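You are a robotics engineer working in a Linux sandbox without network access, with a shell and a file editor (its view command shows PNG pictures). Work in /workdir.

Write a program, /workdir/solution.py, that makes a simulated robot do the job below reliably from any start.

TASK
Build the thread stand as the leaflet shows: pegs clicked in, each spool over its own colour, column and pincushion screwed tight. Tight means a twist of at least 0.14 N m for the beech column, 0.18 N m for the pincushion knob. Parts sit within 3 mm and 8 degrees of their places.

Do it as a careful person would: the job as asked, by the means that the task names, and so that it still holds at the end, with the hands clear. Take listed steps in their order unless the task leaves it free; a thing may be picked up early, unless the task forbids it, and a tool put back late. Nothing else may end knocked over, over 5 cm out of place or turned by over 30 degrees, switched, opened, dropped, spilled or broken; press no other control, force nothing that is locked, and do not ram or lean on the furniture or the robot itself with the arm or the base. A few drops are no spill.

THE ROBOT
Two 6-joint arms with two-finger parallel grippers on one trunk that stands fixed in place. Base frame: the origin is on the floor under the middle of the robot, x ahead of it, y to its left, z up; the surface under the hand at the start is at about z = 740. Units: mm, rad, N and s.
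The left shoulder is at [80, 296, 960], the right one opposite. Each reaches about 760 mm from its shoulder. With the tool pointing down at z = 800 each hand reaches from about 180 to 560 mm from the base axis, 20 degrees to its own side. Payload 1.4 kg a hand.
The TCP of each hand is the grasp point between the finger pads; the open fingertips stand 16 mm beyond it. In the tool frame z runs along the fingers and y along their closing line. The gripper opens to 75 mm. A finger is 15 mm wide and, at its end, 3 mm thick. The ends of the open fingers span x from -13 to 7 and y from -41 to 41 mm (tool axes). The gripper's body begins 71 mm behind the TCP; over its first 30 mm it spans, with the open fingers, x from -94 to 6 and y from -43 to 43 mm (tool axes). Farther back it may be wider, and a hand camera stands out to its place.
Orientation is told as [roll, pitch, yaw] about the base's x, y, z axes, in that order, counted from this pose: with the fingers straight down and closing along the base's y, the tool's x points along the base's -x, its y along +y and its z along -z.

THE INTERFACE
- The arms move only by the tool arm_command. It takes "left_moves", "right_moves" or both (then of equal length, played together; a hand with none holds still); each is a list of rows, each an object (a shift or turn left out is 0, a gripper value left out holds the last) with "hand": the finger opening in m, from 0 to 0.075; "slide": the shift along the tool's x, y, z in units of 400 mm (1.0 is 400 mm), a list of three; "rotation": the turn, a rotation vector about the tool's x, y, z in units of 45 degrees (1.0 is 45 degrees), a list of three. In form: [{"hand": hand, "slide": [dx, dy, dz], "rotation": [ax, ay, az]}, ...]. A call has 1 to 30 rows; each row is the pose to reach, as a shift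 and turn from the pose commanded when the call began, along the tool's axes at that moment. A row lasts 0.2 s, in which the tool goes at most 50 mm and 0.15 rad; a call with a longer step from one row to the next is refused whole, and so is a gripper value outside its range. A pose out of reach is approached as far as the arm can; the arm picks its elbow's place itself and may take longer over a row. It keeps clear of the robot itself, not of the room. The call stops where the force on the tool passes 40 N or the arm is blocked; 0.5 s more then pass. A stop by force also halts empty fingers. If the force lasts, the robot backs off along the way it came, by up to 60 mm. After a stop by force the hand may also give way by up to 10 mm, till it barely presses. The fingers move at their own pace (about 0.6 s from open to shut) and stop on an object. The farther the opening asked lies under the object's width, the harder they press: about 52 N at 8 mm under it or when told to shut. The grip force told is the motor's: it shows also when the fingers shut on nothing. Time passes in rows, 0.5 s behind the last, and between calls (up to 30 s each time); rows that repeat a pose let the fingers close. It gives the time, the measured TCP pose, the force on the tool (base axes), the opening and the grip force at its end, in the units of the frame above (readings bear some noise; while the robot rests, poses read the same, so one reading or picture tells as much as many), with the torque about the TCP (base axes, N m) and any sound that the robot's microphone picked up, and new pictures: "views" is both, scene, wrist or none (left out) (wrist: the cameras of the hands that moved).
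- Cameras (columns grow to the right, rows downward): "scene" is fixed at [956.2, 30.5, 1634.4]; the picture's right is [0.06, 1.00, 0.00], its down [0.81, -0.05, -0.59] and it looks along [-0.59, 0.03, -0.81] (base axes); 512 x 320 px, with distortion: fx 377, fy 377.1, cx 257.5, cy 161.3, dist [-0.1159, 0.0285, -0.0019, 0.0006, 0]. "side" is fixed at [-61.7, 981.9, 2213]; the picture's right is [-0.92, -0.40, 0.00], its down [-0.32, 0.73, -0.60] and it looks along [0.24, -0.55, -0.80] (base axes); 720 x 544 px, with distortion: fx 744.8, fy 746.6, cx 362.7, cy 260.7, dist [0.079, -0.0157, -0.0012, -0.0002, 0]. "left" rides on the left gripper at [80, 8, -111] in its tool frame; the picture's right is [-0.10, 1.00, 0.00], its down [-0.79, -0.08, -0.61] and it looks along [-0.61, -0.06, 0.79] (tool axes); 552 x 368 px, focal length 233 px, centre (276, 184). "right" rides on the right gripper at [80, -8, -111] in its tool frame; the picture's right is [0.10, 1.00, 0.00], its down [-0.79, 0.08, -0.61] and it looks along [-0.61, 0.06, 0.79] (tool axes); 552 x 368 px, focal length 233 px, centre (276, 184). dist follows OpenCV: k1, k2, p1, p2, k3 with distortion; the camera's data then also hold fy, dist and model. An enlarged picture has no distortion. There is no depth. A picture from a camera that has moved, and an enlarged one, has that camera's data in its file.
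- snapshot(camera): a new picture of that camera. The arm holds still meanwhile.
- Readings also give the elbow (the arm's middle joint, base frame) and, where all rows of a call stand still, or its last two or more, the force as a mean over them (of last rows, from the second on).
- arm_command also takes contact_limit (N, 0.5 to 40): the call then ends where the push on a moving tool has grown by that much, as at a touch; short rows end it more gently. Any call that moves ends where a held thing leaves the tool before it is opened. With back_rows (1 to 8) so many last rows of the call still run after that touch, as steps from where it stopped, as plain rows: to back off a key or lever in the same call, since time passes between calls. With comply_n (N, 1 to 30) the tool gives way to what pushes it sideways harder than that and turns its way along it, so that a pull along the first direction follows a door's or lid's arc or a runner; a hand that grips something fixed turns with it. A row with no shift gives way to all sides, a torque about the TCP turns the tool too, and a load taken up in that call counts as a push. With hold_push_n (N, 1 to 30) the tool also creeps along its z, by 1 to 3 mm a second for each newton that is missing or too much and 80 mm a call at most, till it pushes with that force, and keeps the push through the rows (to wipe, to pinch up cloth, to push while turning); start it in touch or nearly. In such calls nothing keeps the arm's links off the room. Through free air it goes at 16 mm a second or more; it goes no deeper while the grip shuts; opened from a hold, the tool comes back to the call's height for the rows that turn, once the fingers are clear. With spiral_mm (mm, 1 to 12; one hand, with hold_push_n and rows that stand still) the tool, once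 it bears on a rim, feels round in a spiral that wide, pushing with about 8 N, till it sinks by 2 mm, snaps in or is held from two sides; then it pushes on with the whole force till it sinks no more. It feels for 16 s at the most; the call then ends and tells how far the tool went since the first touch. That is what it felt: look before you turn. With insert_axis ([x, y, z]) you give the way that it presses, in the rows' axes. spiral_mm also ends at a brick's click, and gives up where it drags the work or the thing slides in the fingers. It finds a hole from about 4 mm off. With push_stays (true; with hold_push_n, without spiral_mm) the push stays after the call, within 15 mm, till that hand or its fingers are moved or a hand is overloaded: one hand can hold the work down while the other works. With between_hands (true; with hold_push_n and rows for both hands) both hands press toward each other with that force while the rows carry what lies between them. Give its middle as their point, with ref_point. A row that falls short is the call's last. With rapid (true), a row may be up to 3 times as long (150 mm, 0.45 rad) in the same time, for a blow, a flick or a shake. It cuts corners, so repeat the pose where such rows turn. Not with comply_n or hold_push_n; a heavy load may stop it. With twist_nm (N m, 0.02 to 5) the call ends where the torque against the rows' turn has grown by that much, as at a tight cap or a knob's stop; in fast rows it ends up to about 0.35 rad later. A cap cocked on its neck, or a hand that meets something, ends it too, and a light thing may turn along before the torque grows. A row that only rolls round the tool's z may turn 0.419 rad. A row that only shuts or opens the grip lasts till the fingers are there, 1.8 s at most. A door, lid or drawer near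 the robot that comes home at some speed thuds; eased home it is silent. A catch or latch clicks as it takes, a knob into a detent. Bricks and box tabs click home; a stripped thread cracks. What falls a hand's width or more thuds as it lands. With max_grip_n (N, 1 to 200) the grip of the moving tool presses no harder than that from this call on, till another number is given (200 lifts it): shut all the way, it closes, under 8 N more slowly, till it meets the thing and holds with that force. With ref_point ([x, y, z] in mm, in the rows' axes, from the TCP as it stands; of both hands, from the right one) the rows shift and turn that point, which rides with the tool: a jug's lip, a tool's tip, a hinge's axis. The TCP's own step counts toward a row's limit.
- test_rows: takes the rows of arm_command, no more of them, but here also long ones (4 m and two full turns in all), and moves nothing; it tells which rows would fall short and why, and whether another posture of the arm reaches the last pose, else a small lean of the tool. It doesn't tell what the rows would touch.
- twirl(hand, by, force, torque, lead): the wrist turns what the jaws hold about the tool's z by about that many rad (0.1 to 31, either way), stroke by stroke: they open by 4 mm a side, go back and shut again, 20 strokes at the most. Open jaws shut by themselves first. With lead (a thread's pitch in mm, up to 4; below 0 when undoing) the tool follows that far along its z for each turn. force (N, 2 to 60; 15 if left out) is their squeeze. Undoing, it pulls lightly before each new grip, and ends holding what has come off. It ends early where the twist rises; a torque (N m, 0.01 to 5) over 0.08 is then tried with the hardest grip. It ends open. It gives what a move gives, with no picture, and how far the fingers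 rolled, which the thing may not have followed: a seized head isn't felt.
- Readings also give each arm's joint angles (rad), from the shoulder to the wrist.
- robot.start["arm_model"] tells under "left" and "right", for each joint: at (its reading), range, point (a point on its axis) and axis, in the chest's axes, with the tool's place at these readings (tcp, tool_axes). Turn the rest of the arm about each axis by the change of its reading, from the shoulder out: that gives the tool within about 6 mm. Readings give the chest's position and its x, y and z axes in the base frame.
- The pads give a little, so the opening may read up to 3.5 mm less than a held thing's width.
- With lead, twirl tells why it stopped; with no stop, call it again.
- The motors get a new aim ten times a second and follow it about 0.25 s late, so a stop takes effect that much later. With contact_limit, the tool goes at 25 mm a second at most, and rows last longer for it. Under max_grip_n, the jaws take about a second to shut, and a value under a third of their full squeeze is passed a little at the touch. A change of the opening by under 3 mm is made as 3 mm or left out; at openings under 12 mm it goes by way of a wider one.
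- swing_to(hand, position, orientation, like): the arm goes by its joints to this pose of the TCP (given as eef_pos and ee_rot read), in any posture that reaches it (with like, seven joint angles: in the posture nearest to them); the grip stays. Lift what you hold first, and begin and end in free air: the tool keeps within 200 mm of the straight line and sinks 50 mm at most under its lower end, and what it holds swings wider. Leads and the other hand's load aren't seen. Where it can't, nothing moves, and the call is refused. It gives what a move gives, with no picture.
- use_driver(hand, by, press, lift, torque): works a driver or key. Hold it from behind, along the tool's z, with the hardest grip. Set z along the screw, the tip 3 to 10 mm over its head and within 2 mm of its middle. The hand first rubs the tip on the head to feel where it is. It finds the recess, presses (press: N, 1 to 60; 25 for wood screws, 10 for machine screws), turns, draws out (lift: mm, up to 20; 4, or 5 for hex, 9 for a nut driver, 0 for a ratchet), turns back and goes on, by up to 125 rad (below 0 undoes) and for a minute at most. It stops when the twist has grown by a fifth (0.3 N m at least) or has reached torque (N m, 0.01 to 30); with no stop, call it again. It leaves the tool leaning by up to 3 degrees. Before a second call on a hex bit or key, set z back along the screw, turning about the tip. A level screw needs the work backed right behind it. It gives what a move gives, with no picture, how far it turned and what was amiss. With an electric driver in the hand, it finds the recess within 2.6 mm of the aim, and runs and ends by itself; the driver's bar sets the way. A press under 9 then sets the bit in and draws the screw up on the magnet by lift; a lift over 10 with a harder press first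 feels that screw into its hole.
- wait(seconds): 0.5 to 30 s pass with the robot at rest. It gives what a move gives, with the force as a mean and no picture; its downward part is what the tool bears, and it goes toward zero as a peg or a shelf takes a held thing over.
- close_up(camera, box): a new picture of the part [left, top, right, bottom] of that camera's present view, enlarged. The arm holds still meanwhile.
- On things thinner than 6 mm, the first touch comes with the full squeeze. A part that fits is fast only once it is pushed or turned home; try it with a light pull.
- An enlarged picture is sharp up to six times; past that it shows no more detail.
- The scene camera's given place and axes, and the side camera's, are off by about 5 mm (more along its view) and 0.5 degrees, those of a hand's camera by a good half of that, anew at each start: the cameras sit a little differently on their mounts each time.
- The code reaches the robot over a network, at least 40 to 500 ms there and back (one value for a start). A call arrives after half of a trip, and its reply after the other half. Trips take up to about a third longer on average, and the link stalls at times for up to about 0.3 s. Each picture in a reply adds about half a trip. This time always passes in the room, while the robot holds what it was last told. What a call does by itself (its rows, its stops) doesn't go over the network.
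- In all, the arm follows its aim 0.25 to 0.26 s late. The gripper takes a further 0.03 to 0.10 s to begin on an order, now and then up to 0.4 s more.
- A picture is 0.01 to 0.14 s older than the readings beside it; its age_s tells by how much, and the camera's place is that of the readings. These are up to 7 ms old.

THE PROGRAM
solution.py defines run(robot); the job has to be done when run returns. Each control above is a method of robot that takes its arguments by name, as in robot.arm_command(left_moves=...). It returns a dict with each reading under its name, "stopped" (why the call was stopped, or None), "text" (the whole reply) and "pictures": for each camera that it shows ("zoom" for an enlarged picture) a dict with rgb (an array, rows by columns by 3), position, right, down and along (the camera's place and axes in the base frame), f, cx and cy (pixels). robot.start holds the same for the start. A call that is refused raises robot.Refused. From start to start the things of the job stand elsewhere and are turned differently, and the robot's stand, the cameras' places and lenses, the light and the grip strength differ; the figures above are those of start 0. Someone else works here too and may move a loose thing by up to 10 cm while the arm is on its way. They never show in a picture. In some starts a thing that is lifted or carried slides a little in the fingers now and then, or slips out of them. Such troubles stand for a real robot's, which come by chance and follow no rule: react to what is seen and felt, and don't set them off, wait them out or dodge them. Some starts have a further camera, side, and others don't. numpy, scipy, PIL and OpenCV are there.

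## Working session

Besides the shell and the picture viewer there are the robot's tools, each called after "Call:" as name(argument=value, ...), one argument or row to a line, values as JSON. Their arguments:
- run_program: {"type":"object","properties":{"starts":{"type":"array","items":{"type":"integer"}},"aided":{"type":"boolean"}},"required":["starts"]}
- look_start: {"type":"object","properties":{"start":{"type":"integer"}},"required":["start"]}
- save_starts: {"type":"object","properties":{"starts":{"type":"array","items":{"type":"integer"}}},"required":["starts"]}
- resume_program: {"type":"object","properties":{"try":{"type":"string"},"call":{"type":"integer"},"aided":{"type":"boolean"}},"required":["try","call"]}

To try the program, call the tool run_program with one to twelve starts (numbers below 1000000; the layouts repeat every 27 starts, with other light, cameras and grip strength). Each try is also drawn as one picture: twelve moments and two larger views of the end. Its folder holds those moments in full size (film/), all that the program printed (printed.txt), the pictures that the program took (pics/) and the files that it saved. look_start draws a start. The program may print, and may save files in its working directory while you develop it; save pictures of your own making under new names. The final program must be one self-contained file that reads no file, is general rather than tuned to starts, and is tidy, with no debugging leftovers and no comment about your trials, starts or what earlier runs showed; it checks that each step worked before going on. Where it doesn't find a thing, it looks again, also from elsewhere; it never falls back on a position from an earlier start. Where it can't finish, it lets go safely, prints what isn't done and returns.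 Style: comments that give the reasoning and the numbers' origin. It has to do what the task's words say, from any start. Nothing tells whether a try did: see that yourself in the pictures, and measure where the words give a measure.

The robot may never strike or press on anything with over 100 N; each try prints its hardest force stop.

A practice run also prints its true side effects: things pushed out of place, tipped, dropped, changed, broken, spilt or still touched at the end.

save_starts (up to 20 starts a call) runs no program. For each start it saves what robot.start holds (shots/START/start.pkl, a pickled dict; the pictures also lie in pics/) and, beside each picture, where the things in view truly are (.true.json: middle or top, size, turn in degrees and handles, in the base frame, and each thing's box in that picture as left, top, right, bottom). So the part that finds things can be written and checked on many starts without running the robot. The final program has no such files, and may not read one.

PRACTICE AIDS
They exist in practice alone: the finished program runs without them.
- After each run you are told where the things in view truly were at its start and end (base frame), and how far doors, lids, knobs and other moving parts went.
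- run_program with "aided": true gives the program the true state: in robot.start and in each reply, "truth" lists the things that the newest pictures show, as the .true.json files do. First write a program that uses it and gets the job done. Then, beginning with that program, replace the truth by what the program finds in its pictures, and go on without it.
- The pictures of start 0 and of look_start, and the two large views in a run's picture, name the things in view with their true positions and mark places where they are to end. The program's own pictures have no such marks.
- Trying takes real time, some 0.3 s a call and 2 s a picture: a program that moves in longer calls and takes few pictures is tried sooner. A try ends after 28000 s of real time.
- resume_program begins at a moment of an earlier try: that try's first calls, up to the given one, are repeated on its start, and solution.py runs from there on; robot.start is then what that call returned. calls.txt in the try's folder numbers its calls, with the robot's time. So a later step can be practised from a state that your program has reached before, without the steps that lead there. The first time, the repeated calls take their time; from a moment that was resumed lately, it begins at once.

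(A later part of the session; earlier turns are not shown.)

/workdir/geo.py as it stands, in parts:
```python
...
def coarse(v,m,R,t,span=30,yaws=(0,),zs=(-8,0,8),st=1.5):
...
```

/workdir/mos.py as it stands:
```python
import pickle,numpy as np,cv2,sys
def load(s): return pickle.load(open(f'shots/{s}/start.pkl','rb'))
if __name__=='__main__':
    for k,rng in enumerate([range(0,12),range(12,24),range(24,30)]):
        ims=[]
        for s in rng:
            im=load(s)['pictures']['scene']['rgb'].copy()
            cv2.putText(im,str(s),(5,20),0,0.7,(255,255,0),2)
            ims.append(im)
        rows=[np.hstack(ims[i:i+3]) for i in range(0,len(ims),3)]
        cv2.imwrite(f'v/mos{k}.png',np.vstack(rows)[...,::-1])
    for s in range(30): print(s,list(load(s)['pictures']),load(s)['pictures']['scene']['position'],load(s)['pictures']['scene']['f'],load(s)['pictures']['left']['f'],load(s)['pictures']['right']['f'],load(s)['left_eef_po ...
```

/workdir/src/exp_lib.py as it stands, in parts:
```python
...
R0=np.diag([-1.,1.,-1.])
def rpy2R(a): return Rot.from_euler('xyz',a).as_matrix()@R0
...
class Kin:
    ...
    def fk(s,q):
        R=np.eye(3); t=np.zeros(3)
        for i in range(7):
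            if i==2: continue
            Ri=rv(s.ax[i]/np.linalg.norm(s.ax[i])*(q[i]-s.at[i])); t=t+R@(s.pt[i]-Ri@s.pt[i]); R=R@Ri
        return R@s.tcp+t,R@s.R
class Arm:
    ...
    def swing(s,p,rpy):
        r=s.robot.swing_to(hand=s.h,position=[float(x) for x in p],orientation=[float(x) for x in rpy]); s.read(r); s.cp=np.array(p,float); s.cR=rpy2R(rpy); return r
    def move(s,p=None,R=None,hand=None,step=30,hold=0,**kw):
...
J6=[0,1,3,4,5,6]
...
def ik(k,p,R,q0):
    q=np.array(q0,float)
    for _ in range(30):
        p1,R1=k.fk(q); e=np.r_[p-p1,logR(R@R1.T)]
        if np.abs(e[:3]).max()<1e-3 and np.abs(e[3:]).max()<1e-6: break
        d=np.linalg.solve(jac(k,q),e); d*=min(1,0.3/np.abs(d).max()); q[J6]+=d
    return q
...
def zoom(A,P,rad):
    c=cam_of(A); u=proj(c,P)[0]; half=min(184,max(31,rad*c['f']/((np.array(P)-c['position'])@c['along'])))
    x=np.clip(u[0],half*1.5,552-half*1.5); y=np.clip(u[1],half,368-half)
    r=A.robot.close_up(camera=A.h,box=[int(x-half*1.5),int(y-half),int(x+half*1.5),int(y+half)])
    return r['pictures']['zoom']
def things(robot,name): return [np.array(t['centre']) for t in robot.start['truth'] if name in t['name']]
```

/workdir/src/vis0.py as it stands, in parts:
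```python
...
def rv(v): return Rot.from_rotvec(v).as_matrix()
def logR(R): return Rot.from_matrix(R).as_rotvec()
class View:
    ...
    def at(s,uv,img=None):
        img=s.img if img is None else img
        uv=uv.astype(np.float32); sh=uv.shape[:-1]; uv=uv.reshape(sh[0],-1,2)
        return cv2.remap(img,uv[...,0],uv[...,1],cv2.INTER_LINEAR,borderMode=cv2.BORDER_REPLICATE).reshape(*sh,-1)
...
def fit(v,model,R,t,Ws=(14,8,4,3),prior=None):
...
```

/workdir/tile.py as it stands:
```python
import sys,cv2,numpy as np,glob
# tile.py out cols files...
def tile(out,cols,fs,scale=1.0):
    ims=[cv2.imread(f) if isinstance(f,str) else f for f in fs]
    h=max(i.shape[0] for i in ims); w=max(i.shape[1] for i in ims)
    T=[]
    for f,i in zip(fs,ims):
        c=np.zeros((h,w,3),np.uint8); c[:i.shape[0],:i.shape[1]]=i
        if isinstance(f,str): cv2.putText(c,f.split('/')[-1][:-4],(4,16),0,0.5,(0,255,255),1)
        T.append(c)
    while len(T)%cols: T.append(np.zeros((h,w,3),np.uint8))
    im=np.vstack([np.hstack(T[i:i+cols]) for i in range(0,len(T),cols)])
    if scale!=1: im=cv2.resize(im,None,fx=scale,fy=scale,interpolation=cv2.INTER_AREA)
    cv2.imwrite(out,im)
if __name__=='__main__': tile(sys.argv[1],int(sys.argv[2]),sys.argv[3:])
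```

View /workdir/v/a.png

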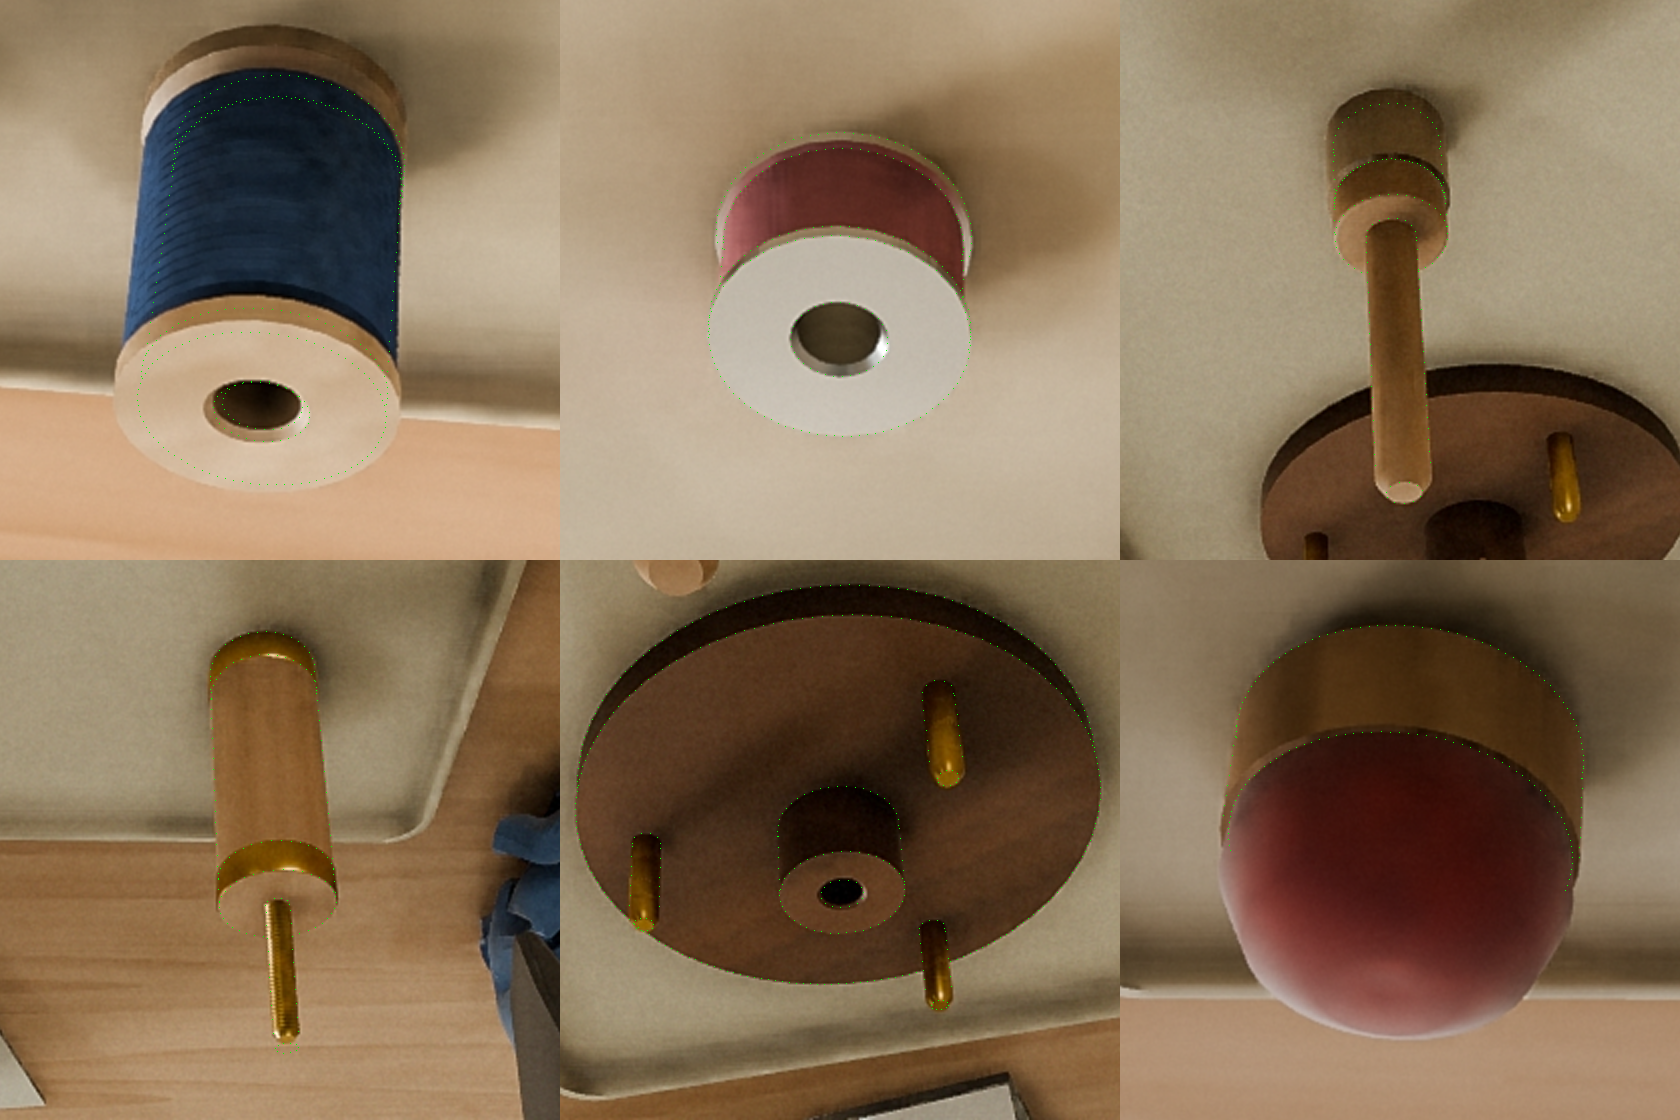

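```bash
cd /workdir
cat > src/e6.py <<'E'
def run(robot):
    rng=np.random.default_rng(2); log=[]
    B=things(robot,'base')[0]
    arms={h:Arm(robot,h) for h in ('left','right')}
    arms['right'].swing([250,-420,960],[0,0,0])
    sp=sorted(things(robot,'cotton'),key=lambda p:p[1]); pg=sorted(things(robot,'peg'),key=lambda p:p[1])
    for h,sy,T in (('left',300,[('base',B,115,8),('shelf',things(robot,'shelf')[0],75,8),('column',things(robot,'column')[0],75,5),('peg',pg[0],60,4),('peg',pg[-1],60,4)]),
                   ('right',-300,[('base',B,115,8)]+[('spool',p,55,3) for p in sp]+[('bobbin',p,45,2) for p in things(robot,'pink')])):
        A=arms[h]
        for name,P,rad,N in T:
            hd=np.arctan2(P[1]-sy,P[0]-60); n=0
            for _ in range(600):
                if n==N: break
                yaw=hd+rng.uniform(-1.2,1.2); pitch=-max(0,rng.uniform(-0.3,0.5)); z=rng.uniform(880,940) if h=='left' else rng.uniform(840,900)
                R=rpy2R([rng.uniform(-0.1,0.1),pitch,yaw])
                d=R@np.array([rng.uniform(-0.45,-0.15),rng.uniform(-0.15,0.15),1]); camoff=R@np.array([80,0,-111])
                t=(P[2]-z-camoff[2])/d[2]; p=P-d*t-camoff
                if (p+camoff)[2]<(900 if h=='left' else 860) or (p+camoff)[0]<190: continue
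                try: q=ik(A.kin,p,R,A.q)
                except Exception: continue
                p1,_=A.kin.fk(q)
                if np.linalg.norm(p1-p)>1 or (q[J6]<A.kin.rng[J6,0]+0.05).any() or (q[J6]>A.kin.rng[J6,1]-0.05).any() or q[3]<0.6 or p[0]<220 or abs(q[0]-A.q[0])>1.5: continue
                qprev=A.q.copy()
                A.move(p,R,hold=3); n+=1
                pic=zoom(A,P,rad)
                log.append(dict(h=h,name=name,P=P,pic=pic,p=A.p,R=A.R,q=A.q,qprev=qprev,cp=A.cp,cR=A.cR,F=A.F,M=A.M))
        A.swing([250,1.4*sy,960],[0,0,0])
    pickle.dump(dict(log=log,B=B,truth=robot.start['truth'],model=robot.start['arm_model'],start={k:v for k,v in robot.start.items()}),open('log.pkl','wb'))
E
cat src/exp_lib.py src/e6.py > solution.py
```

```text
(no output)
```

Call:
run_program(
  starts=[12,7,19],
  aided=true,
)

```text
start 12: the program ran to its end; ended at 192 s after 119 calls; force stops 0; side effects: none; picture: runs/009_start12/film.png
truly, at the start (base frame, mm): thread stand base middle [321.0, -3.0, 760.0], turned -36.0 degrees; cotton spool middle [280.0, -239.0, 764.0], turned -87.0 degrees; cotton spool middle [325.0, -196.0, 764.0], turned -28.0 degrees; cotton spool middle [380.0, -353.0, 764.0], turned -167.0 degrees; cotton spool middle [471.0, -300.0, 764.0], turned -60.0 degrees; cotton spool middle [319.0, -359.0, 764.0], turned 41.0 degrees; bobbin shelf middle [479.0, 259.0, 757.0], turned -70.0 degrees; pink bobbin middle [209.0, -212.0, 750.0], turned 175.0 degrees; pink bobbin middle [339.0, -299.0, 750.0], turned -127.0 degrees; pink bobbin middle [373.0, -247.0, 750.0], turned -168.0 degrees; beech column middle [493.0, 389.0, 796.0], turned -90.0 degrees; spool peg middle [293.0, 393.0, 780.0],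 turned -90.0 degrees; spool peg middle [294.0, 308.0, 780.0], turned -90.0 degrees; spool peg middle [294.0, 223.0, 780.0], turned -90.0 degrees; spool peg middle [373.0, 353.0, 780.0], turned -90.0 degrees; spool peg middle [374.0, 263.0, 780.0], turned -90.0 degrees
truly, at the end (base frame, mm): thread stand base middle [321.0, -3.0, 760.0], turned -36.0 degrees; cotton spool middle [280.0, -239.0, 764.0], turned -87.0 degrees; cotton spool middle [325.0, -196.0, 764.0], turned -28.0 degrees; cotton spool middle [380.0, -353.0, 764.0], turned -167.0 degrees; cotton spool middle [471.0, -300.0, 764.0], turned -60.0 degrees; cotton spool middle [319.0, -359.0, 764.0], turned 41.0 degrees; bobbin shelf middle [479.0, 259.0, 757.0], turned -70.0 degrees; pink bobbin middle [209.0, -212.0, 750.0], turned 175.0 degrees; pink bobbin middle [339.0, -299.0, 750.0], turned -127.0 degrees; pink bobbin middle [373.0, -247.0, 750.0], turned -168.0 degrees; beech column middle [493.0, 389.0, 796.0], turned -90.0 degrees; spool peg middle [293.0, 393.0, 780.0], turned -90.0 degrees; spool peg middle [294.0, 308.0, 780.0], turned -90.0 degrees; spool peg middle [294.0, 223.0, 780.0], turned -90.0 degrees; spool peg middle [373.0, 353.0, 780.0], turned -90.0 degrees; spool peg middle [374.0, 263.0, 780.0], turned -90.0 degrees

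start 7: the program ran to its end; ended at 179 s after 119 calls; force stops 0; side effects: none; picture: runs/009_start7/film.png
truly, at the start (base frame, mm): thread stand base middle [364.0, 42.0, 760.0], turned 162.0 degrees; cotton spool middle [316.0, -182.0, 764.0], turned -92.0 degrees; cotton spool middle [458.0, -153.0, 764.0], turned -91.0 degrees; cotton spool middle [350.0, -324.0, 764.0], turned -23.0 degrees; cotton spool middle [294.0, -315.0, 764.0], turned 133.0 degrees; cotton spool middle [253.0, -208.0, 764.0], turned 100.0 degrees; bobbin shelf middle [456.0, 309.0, 757.0], turned -72.0 degrees; pink bobbin middle [445.0, -111.0, 750.0], turned -19.0 degrees; pink bobbin middle [376.0, -271.0, 750.0], turned 136.0 degrees; pink bobbin middle [308.0, -251.0, 750.0], turned -13.0 degrees; beech column middle [475.0, 438.0, 796.0], turned -92.0 degrees; spool peg middle [276.0, 450.0, 780.0], turned -92.0 degrees; spool peg middle [273.0, 365.0, 780.0], turned -92.0 degrees; spool peg middle [269.0, 280.0, 780.0], turned -92.0 degrees; spool peg middle [354.0, 407.0, 780.0], turned -92.0 degrees; spool peg middle [351.0, 317.0, 780.0], turned -92.0 degrees
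truly, at the end (base frame, mm): thread stand base middle [364.0, 42.0, 760.0], turned 162.0 degrees; cotton spool middle [316.0, -182.0, 764.0], turned -92.0 degrees; cotton spool middle [458.0, -153.0, 764.0], turned -91.0 degrees; cotton spool middle [350.0, -324.0, 764.0], turned -23.0 degrees; cotton spool middle [294.0, -315.0, 764.0], turned 133.0 degrees; cotton spool middle [253.0, -208.0, 764.0], turned 100.0 degrees; bobbin shelf middle [456.0, 309.0, 757.0], turned -72.0 degrees; pink bobbin middle [445.0, -111.0, 750.0], turned -19.0 degrees; pink bobbin middle [376.0, -271.0, 750.0], turned 136.0 degrees; pink bobbin middle [308.0, -251.0, 750.0], turned -13.0 degrees; beech column middle [475.0, 438.0, 796.0], turned -92.0 degrees; spool peg middle [276.0, 450.0, 780.0], turned -92.0 degrees; spool peg middle [273.0, 365.0, 780.0], turned -92.0 degrees; spool peg middle [269.0, 280.0, 780.0], turned -92.0 degrees; spool peg middle [354.0, 407.0, 780.0], turned -92.0 degrees; spool peg middle [351.0, 317.0, 780.0], turned -92.0 degrees

start 19: the program ran to its end; ended at 205 s after 119 calls; force stops 0; side effects: none; picture: runs/009_start19/film.png
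truly, at the start (base frame, mm): thread stand base middle [427.0, -26.0, 760.0], turned -107.0 degrees; cotton spool middle [299.0, -284.0, 764.0], turned 179.0 degrees; cotton spool middle [425.0, -218.0, 764.0], turned 92.0 degrees; cotton spool middle [523.0, -375.0, 764.0], turned 55.0 degrees; cotton spool middle [294.0, -361.0, 764.0], turned 22.0 degrees; cotton spool middle [348.0, -381.0, 764.0], turned -176.0 degrees; bobbin shelf middle [504.0, 202.0, 757.0], turned -69.0 degrees; pink bobbin middle [265.0, -96.0, 746.0], turned 65.0 degrees; pink bobbin middle [507.0, -313.0, 750.0], turned -20.0 degrees; pink bobbin middle [461.0, -287.0, 750.0], turned 98.0 degrees; beech column middle [517.0, 332.0, 796.0], turned -89.0 degrees; spool peg middle [317.0, 333.0, 780.0], turned -89.0 degrees; spool peg middle [318.0, 248.0, 780.0], turned -89.0 degrees; spool peg middle [320.0, 163.0, 780.0], turned -89.0 degrees; spool peg middle [398.0, 295.0, 780.0], turned -89.0 degrees; spool peg middle [399.0, 205.0, 780.0], turned -89.0 degrees
truly, at the end (base frame, mm): thread stand base middle [427.0, -26.0, 760.0], turned -107.0 degrees; cotton spool middle [299.0, -284.0, 764.0], turned 179.0 degrees; cotton spool middle [425.0, -218.0, 764.0], turned 92.0 degrees; cotton spool middle [523.0, -375.0, 764.0], turned 55.0 degrees; cotton spool middle [294.0, -361.0, 764.0], turned 22.0 degrees; cotton spool middle [348.0, -381.0, 764.0], turned -176.0 degrees; bobbin shelf middle [504.0, 202.0, 757.0], turned -69.0 degrees; pink bobbin middle [265.0, -96.0, 746.0], turned 65.0 degrees; pink bobbin middle [507.0, -313.0, 750.0], turned -20.0 degrees; pink bobbin middle [461.0, -287.0, 750.0], turned 98.0 degrees; beech column middle [517.0, 332.0, 796.0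], turned -89.0 degrees; spool peg middle [317.0, 333.0, 780.0], turned -89.0 degrees; spool peg middle [318.0, 248.0, 780.0], turned -89.0 degrees; spool peg middle [320.0, 163.0, 780.0], turned -89.0 degrees; spool peg middle [398.0, 295.0, 780.0], turned -89.0 degrees; spool peg middle [399.0, 205.0, 780.0], turned -89.0 degrees
```

```bash
cd /workdir; cat > a5.py <<'E'
from geo import *
import geo
SH=dict(base=(base_model,[62,21.5,8.8,12.2,4,15.8,3.3,20,86],760),shelf=(shelf,[47,25.7,6.9,11,22,3.8,35,2.57,1.67],744),column=(column,[13.2,104,70,7.4,62.4,2.75,1.8],744),
        peg=(peg,[9,67,9.65,17.2,4.03,2.6,8.87,9.4],747),spool=(spool,[14.8,40,3.5,14.4,5.7],744),bobbin=(bobbin,[10.5,12,1.1,9.85,3.9],744))
def small(pic,ppm,dist):
    k=min(1,ppm*dist/pic['f']); p=dict(pic); h,w=pic['rgb'].shape[:2]; W,H=int(w*k),int(round(h*int(w*k)/w)); k=W/w
    p['rgb']=cv2.resize(pic['rgb'],None,fx=k,fy=k,interpolation=cv2.INTER_AREA); p['f']*=k; p['cx']*=k; p['cy']*=k; return p
if __name__=='__main__':
  for s in (12,7,19):
    D=pickle.load(open(f'runs/009_start{s}/log.pkl','rb')); out=[]
    for l in D['log']:
        fn,g,z=SH[l['name']]; m=fn(g); T=[t for t in D['truth'] if np.allclose(t['centre'],l['P'])][0]
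        if l['name'] in('spool','bobbin'): z=T['foot_top_z'][0]
        P=np.r_[l['P'][:2],z]; R0_=rv([0,0,np.radians(T['yaw']-90)]) if l['name']=='base' else rv([0,0,np.radians(T['yaw']+90)]) if l['name']=='shelf' else np.eye(3)
        v=View(l['pic']); vs=View(small(l['pic'],2.0,np.linalg.norm(P-v.C)))
        best=None
        for dz in (-14,-5,4,13):
            R,t=coarse(vs,m,R0_,P,span=40,zs=(dz,),st=2.0)
            pr=np.diag([1e-3]*3+[1/.06**2]*3)
            R,t,inf=fit(vs,m,R,t,(8,5,3),pr); R,t,inf=fit(v,m,R,t,(6,3,3),np.diag([1e-3]*3+[1/.1**2]*3))
            if best is None or inf['score']>best[2]['score']: best=(R,t,inf)
        R,t,inf=best; out.append(dict(l=l,R=R,t=t,score=inf['score'],P=P,R0=R0_,cov=inf['cov']))
    pickle.dump(out,open(f'v/fit9_{s}.pkl','wb'))
    print(s,' '.join(f"{o['l']['name'][:2]}{o['score']:.2f}" for o in out))
E
time python3 a5.py
cat > a6.py <<'E'
import sys,pickle; sys.path.insert(0,'src')
from vis0 import *
from exp_lib import *
from scipy.optimize import least_squares
np.set_printoptions(linewidth=200,suppress=True,precision=2)
def grav(k,q):
    R=np.eye(3); t=np.zeros(3); P=[];A=[]
    for i in J6:
        P.append(R@k.pt[i]+t); A.append(R@k.ax[i])
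        Ri=rv(k.ax[i]/np.linalg.norm(k.ax[i])*(q[i]-k.at[i])); t=t+R@(k.pt[i]-Ri@k.pt[i]); R=R@Ri
    p,Rt=k.fk(q); m=[(0.9,p+Rt@[-35,0,-110],5),(0.4,P[4],3),(0.4,P[3],2),(0.5,(P[2]+P[3])/2,2),(1.0,(P[1]+P[2])/2,1)]
    return np.array([sum(mm*np.cross(c-P[j],[0,0,-9.81e-3])@A[j] for mm,c,last in m if last>=j) for j in range(6)])
PAR=dict(off=(6,.05),mt=(3,2.5),mr=(3,.005),g=(6,.01),bl=(6,.004),bt=(3,10),br=(3,.03),tt=(3,10),tr=(3,.05),gain=(6,.03),ln=(2,3))
def model(k,S,p):
    out=[]
    for s in S:
        q=s['q'].copy(); q[J6]+=p['off']+p['g']*s['g']+p['bl']*s['s']+p['gain']*(q-s['qm'])[J6]
        pp,R=k.fk(q); Rb=rv(p['br']); pp=Rb@(pp-k.pt[0])+k.pt[0]+p['bt']; R=Rb@R; pp=pp+R@p['tt']; R=R@rv(p['tr'])
        C=pp+R@(s['mC']+p['mt']); A=rv(p['mr'])@s['mA']@R.T
        out.append((C+A.T@s['tc'],A.T@s['Rc'],C))
    return out
def load(st,h):
    D=pickle.load(open(f'runs/009_start{st}/log.pkl','rb')); O=pickle.load(open(f'v/fit9_{st}.pkl','rb'))
    k=Kin(D['model'][h],np.array(D['start']['chest position'])); S=[]
    for o in O:
        l=o['l']
        if l['h']!=h or o['score']<0.5: continue
        v=View(l['pic']); q=ik(k,l['p'],l['R'],l['q'])
        S.append(dict(o=o,n=l['name'],q=q,qm=np.array([0,.5,0,1.5,1,1.57,0]),g=grav(k,q),s=np.sign(l['q']-l['qprev'])[J6],Rc=v.A@o['R'],tc=v.A@(o['t']-v.C),mC=l['R'].T@(v.C-l['p']),mA=v.A@l['R']))
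    return k,S
def solve(k,S,use):
    names=[n for n in PAR if n in use]
    def unpack(x):
        p={n:np.zeros(PAR[n][0]) for n in PAR}; i=0
        for n in names: p[n]=x[i:i+PAR[n][0]]*PAR[n][1]; i+=PAR[n][0]
        return p
    def res(x,full=False):
        r=[];rr=[]
        for s,(t,R,C) in zip(S,model(k,S,unpack(x))):
            o=s['o']; e=t-o['P']; u=(t-C)/np.linalg.norm(t-C); good=s['n'] in('base','shelf'); along=e@u
            a=np.degrees(logR(R@o['R0'].T)) if good else np.r_[np.degrees(np.cross([0,0,1],R[:,2]))[:2],0]
            r.append(np.r_[(e-along*u)/1,along/(1 if good else 5),a/([.2,.2,.5] if good else [2,2,1])]); rr.append(np.r_[e-(0 if good else along)*u,a])
        if full: return np.array(rr)
        return np.r_[np.ravel(r),x]
    x=least_squares(res,np.zeros(sum(PAR[n][0] for n in names)),loss='soft_l1',f_scale=2).x
    return unpack(x),res(x,True),0.5*np.sum(res(x)**2)
if __name__=='__main__':
  for st in (12,7,19):
    for h in ('left','right'):
        k,S=load(st,h); good=np.array([s['n'] in('base','shelf') for s in S])
        for use in ('off mt mr bl g','off mt mr bl g bt br','off mt mr bl g tt tr','off mt mr bl g gain'):
            p,r,c=solve(k,S,use.split())
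            print(st,h,len(S),use[14:],'cost',round(c),'rms',np.sqrt((r[:,:3]**2).mean(0)),np.sqrt((r[good,3:]**2).mean(0)),'off',np.degrees(p['off']).round(1),*[(np.degrees(p[n]) if n in('br','tr') else p[n]*(100 if n=='gain' else 1)).round(1) for n in use.split()[5:]])
E
time python3 a6.py
```

```text
12 ba0.75 ba0.76 ba0.78 ba0.79 ba0.38 ba0.73 ba0.79 ba0.79 sh0.79 sh0.87 sh0.82 sh0.79 sh0.85 sh0.81 sh0.81 sh0.86 co0.60 co0.70 co0.68 co0.59 co0.68 pe0.35 pe0.43 pe0.43 pe0.37 pe0.51 pe0.54 pe0.52 pe0.65 ba0.63 ba0.72 ba0.67 ba0.76 ba0.79 ba0.64 ba0.67 ba0.65 sp0.53 sp0.51 sp0.53 sp0.48 sp0.41 sp0.42 sp0.52 sp0.55 sp0.50 sp0.42 sp0.55 sp0.44 sp0.43 sp0.42 sp0.45 bo0.65 bo0.68 bo0.69 bo0.61 bo0.56 bo0.63
7 ba0.68 ba0.67 ba0.69 ba0.69 ba0.63 ba0.71 ba0.69 ba0.73 sh0.75 sh0.81 sh0.78 sh0.76 sh0.82 sh0.80 sh0.76 sh0.83 co0.63 co0.56 co0.61 co0.54 co0.59 pe0.29 pe0.42 pe0.35 pe0.37 pe0.52 pe0.58 pe0.42 pe0.58 ba0.67 ba0.67 ba0.78 ba0.77 ba0.64 ba0.71 ba0.71 ba0.76 sp0.55 sp0.50 sp0.51 sp0.55 sp0.48 sp0.51 sp0.49 sp0.46 sp0.49 sp0.51 sp0.50 sp0.46 sp0.55 sp0.49 sp0.48 bo0.72 bo0.72 bo0.60 bo0.62 bo0.68 bo0.65
19 ba0.36 ba0.66 ba0.37 ba0.38 ba0.69 ba0.78 ba0.76 ba0.73 sh0.83 sh0.78 sh0.81 sh0.83 sh0.82 sh0.81 sh0.83 sh0.75 co0.62 co0.72 co0.63 co0.68 co0.67 pe0.36 pe0.58 pe0.30 pe0.58 pe0.28 pe0.31 pe0.45 pe0.36 ba0.58 ba0.63 ba0.60 ba0.57 ba0.62 ba0.60 ba0.62 ba0.58 sp0.40 sp0.35 sp0.44 sp0.48 sp0.43 sp0.41 sp0.46 sp0.51 sp0.48 sp0.40 sp0.40 sp0.38 sp0.44 sp0.44 sp0.44 bo0.54 bo0.55 bo0.51 bo0.77 bo0.59 bo0.60
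12 left 24  cost 1450 rms [3.69 9.1  3.49] [0.67 0.36 0.32] off [-0.2  6.5 -6.2  4.1 -0.2 -1.7]
12 left 24  bt br cost 75 rms [1.65 0.73 0.84] [0.13 0.14 0.1 ] off [-0.2  0.7 -0.7  5.3 -0.8 -1.6] [ 17.9   0.  -12.2] [ 0.2 -2.   0.1]
12 left 24  tt tr cost 1439 rms [3.67 9.1  3.49] [0.66 0.37 0.32] off [-0.2  6.8 -5.9  3.5 -0.3 -0.9] [ 3.8  1.1 -9.9] [-0.2  0.6  0.8]
12 left 24  gain cost 516 rms [3.08 3.27 2.99] [0.68 0.34 1.06] off [ 0.1  3.8 -5.1  4.3 -0.2 -2.2] [-4.7 -3.8 -1.6 -0.3 -1.   0.9]
12 right 21  cost 159 rms [2.   2.95 1.11] [0.15 0.08 0.18] off [-0.9  2.5 -4.6  2.5  0.2 -0.9]
12 right 21  bt br cost 12 rms [0.59 0.34 0.36] [0.09 0.05 0.14] off [ 0.   0.3 -0.7  1.7 -0.7 -0. ] [10.5 -2.3 -2.6] [-0.5 -0.6  0. ]
12 right 21  tt tr cost 156 rms [1.99 2.94 1.11] [0.16 0.08 0.2 ] off [-0.9  2.5 -4.6  2.6  0.2 -0.4] [1.2 4.5 1.1] [-0.4  0.1 -0.6]
12 right 21  gain cost 90 rms [1.79 1.83 0.98] [0.13 0.08 0.17] off [-0.2  3.6 -2.4  1.7  0.3 -1.1] [-2.1 -0.6 -1.8 -0.4  1.1  0.2]
7 left 24  cost 206 rms [1.97 1.98 1.95] [0.42 0.27 0.35] off [-0.5 -5.4  1.  -3.2 -1.   1.1]
7 left 24  bt br cost 28 rms [0.44 0.42 0.58] [0.15 0.15 0.27] off [-0.5  0.5 -0.5 -2.8 -1.8  0.9] [-10.3   2.2  -3.1] [ 0.3 -1.3  0.2]
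7 left 24  tt tr cost 200 rms [1.88 2.   1.98] [0.42 0.25 0.36] off [-0.5 -5.5  0.9 -2.9 -1.   0.6] [ 3.4 -1.9  7.8] [-0.2 -0.1 -0.5]
7 left 24  gain cost 115 rms [0.91 0.56 1.83] [0.38 0.24 0.58] off [-0.6 -1.6  1.2 -3.5 -1.2  1.2] [ 1.6  2.5 -2.1 -3.  -1.6 -0.3]
7 right 20  cost 49 rms [0.75 1.61 0.47] [0.19 0.18 0.21] off [ 0.6 -1.1  2.5 -2.4  1.2 -1.2]
7 right 20  bt br cost 12 rms [0.49 0.45 0.26] [0.09 0.04 0.06] off [ 0.1  1.2  1.  -2.1  0.4 -1.6] [-2.3  0.5  0.3] [ 0.2 -1.7  0. ]
7 right 20  tt tr cost 48 rms [0.73 1.63 0.47] [0.18 0.18 0.21] off [ 0.6 -1.1  2.4 -2.5  1.2 -0.7] [-1.7 -3.6 -0.9] [-0.  -0.1 -0.4]
7 right 20  gain cost 24 rms [0.72 0.78 0.39] [0.13 0.1  0.13] off [ 1.2 -1.7  1.8 -1.9  1.3 -1.3] [-1.6 -0.4 -0.3 -1.5 -1.   0.2]
19 left 20  cost 105 rms [1.12 1.86 1.68] [0.28 0.12 0.16] off [-0.3  1.6 -3.   0.4  0.8  5. ]
19 left 20  bt br cost 29 rms [0.6  0.65 0.64] [0.1  0.09 0.19] off [ 0.   1.5 -1.2  1.   0.1  5.4] [ 3.7  3.5 -4.1] [ 0.2 -1.5 -0. ]
19 left 20  tt tr cost 102 rms [1.12 1.85 1.67] [0.28 0.12 0.16] off [-0.2  1.6 -3.   0.4  0.9  2.5] [3.5 0.5 0.5] [ 0.   0.4 -2.5]
19 left 20  gain cost 82 rms [1.43 1.03 1.53] [0.25 0.13 0.12] off [-0.1 -0.5 -4.1  0.6  0.9  4.9] [-1.2 -0.3  1.4  1.7 -1.6  0. ]
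19 right 15  cost 1153 rms [10.8   5.72  1.17] [0.21 0.2  0.3 ] off [ 0.1  3.6 -2.3  0.8  2.8  2.9]
19 right 15  bt br cost 1117 rms [10.43  6.16  0.74] [0.1  0.17 0.09] off [ 0.4  0.4 -0.5  1.1  2.2  3.3] [10.4  1.   0.7] [-0.1 -0.8  0.1]
19 right 15  tt tr cost 1131 rms [10.68  5.75  1.15] [0.2  0.21 0.31] off [ 0.1  4.1 -2.2  0.5  2.8  1.5] [ 2.1  0.3 -9.9] [0.  0.1 1.4]
19 right 15  gain cost 1164 rms [10.6   6.27  0.87] [0.25 0.21 0.24] off [ 1.1  1.3 -3.4  1.8  2.9  2.9] [-3.  -0.8  1.  -0.7 -0.6 -0.2]
real	0m52.393s
user	0m45.761s
sys	0m4.774s

real	0m29.025s
user	0m28.108s
sys	0m0.193s
```

```bash
cd /workdir
python3 - <<'E'
import pickle,numpy as np,sys
sys.path.insert(0,'src')
from exp_lib import *
from scipy.optimize import least_squares
from mos import load
def Rx(a): return rv([a,0,0])
def Ry(a): return rv([0,a,0])
def Rz(a): return rv([0,0,a])
for h in ('left','right'):
    M=[load(s)['arm_model'][h] for s in range(30)]
    def res(x):
        r=[]
        for m in M:
            q=m['at']; sg=-1 if h=='left' else 1
            hd=sg*q[0]; s,e,w=q[1],q[3],q[4]; t=-sg*(q[5]-np.pi/2); ro=-sg*q[6]
            fore=s+e-x[4]; p=s+e+w
            rad=x[0]+x[1]*np.sin(s)+x[2]*np.sin(fore)+x[3]*np.sin(p); up=x[1]*np.cos(s)+x[2]*np.cos(fore)+x[3]*np.cos(p)
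            R=Rz(hd)@Ry(p-np.pi)@Rx(t)@Rz(ro)@R0; P=np.array([60+rad*np.cos(hd),-sg*300+rad*np.sin(hd),up])
            r+=list(P+R@x[5:8]-m['tcp'])+list(100*(R-np.array(m['tool_axes']).T).ravel())
            pt=np.array(m['point']); r+=[np.linalg.norm(pt[3]-pt[1])-x[1],np.linalg.norm(pt[4]-pt[3])-x[2],np.linalg.norm((pt[1]-pt[0])[:2])-x[0],(pt[5]-pt[4])@(Rz(hd)@Ry(p-np.pi)@[0,0,-1])-x[3]]
        return np.array(r)
    o=least_squares(res,[20,264,252,74,.24,44,0,166]); print(h,o.x.round(4),np.abs(o.fun).max(),o.fun.std())
    P=[];A=[]
    for s in range(30):
        d=load(s); R=rpy2R(d[h+'_ee_rot']); c=d['pictures'][h]; P.append(R.T@(c['position']-d[h+'_eef_pos'])); A.append(np.array([c['right'],c['down'],c['along']])@R)
    print(np.mean(P,0).round(2),np.std(P,0).round(2),np.mean(A,0).round(5).tolist(),np.std(A,0).max())
E
```

```text
left [ 2.000760e+01  2.639948e+02  2.522341e+02  7.399540e+01  2.403000e-01
  4.398540e+01 -2.800000e-03  1.663074e+02] 0.09890232881792826 0.02354369974604248
[  78.73    7.57 -111.25] [0.4  0.19 0.6 ] [[-0.09724, 0.99526, 0.0002], [-0.78699, -0.0768, -0.61218], [-0.60925, -0.05968, 0.79072]] 0.0013703009356091588
right [1.999910e+01 2.639955e+02 2.522401e+02 7.399440e+01 2.403000e-01
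 4.399310e+01 5.000000e-04 1.663518e+02] 0.08220281479950131 0.022724267170593723
[  78.98   -7.35 -111.3 ] [0.18 0.17 0.17] [[0.09768, 0.99523, 0.00022], [-0.78683, 0.07737, -0.61232], [-0.6094, 0.05963, 0.79062]] 0.0009344580356703376
```

```bash
cd /workdir && ls -la . src runs | head -100
```

```text
.:
total 92
drwxr-xr-x  8 agent agent 4096 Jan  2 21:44 .
drwxr-xr-x 22 root  root  4096 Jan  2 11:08 ..
-rw-r--r--  1 agent agent  539 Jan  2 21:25 a1.py
-rw-r--r--  1 agent agent 2639 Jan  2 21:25 a2.py
-rw-r--r--  1 agent agent 2489 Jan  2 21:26 a3.py
-rw-r--r--  1 agent agent  689 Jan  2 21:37 a4.py
-rw-r--r--  1 agent agent 1719 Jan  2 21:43 a5.py
-rw-r--r--  1 agent agent 3175 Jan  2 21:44 a6.py
-rw-r--r--  1 agent agent 2369 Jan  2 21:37 cal12.py
-rw-r--r--  1 agent agent 4630 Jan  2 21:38 geo.py
-rw-r--r--  1 agent agent  784 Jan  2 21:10 mos.py
drwxr-xr-x  2 agent agent 4096 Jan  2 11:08 pics
drwxr-xr-x 13 agent agent 4096 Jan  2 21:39 runs
drwxr-xr-x 32 agent agent 4096 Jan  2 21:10 shots
-rw-r--r--  1 agent agent 5682 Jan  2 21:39 solution.py
drwxr-xr-x  2 agent agent 4096 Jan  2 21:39 src
drwxr-xr-x  3 agent agent 4096 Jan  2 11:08 start0
-rw-r--r--  1 agent agent  759 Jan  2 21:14 tile.py
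-rw-r--r--  1 agent agent  878 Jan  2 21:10 tr.py
drwxr-xr-x  2 agent agent 4096 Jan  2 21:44 v

runs:
total 52
drwxr-xr-x 13 agent agent 4096 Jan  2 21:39 .
drwxr-xr-x  8 agent agent 4096 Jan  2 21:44 ..
drwxr-xr-x  4 agent agent 4096 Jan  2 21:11 003_start21
drwxr-xr-x  4 agent agent 4096 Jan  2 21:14 004_start9
drwxr-xr-x  4 agent agent 4096 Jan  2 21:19 005_start0
drwxr-xr-x  4 agent agent 4096 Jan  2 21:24 006_start12
drwxr-xr-x  4 agent agent 4096 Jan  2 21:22 006_start23
drwxr-xr-x  4 agent agent 4096 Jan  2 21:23 006_start7
drwxr-xr-x  4 agent agent 4096 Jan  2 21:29 007_start12
drwxr-xr-x  4 agent agent 4096 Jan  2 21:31 008_start12
drwxr-xr-x  4 agent agent 4096 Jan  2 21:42 009_start12
drwxr-xr-x  4 agent agent 4096 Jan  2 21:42 009_start19
drwxr-xr-x  4 agent agent 4096 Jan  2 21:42 009_start7

src:
total 44
drwxr-xr-x 2 agent agent 4096 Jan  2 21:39 .
drwxr-xr-x 8 agent agent 4096 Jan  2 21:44 ..
-rw-r--r-- 1 agent agent 1332 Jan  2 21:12 e1.py
-rw-r--r-- 1 agent agent 1031 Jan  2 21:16 e2.py
-rw-r--r-- 1 agent agent 1375 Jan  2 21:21 e3.py
-rw-r--r-- 1 agent agent 1795 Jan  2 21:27 e4.py
-rw-r--r-- 1 agent agent 1843 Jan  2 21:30 e5.py
-rw-r--r-- 1 agent agent 1950 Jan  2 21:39 e6.py
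-rw-r--r-- 1 agent agent 3732 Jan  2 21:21 exp_lib.py
-rw-r--r-- 1 agent agent 4722 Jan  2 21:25 vis0.py
```

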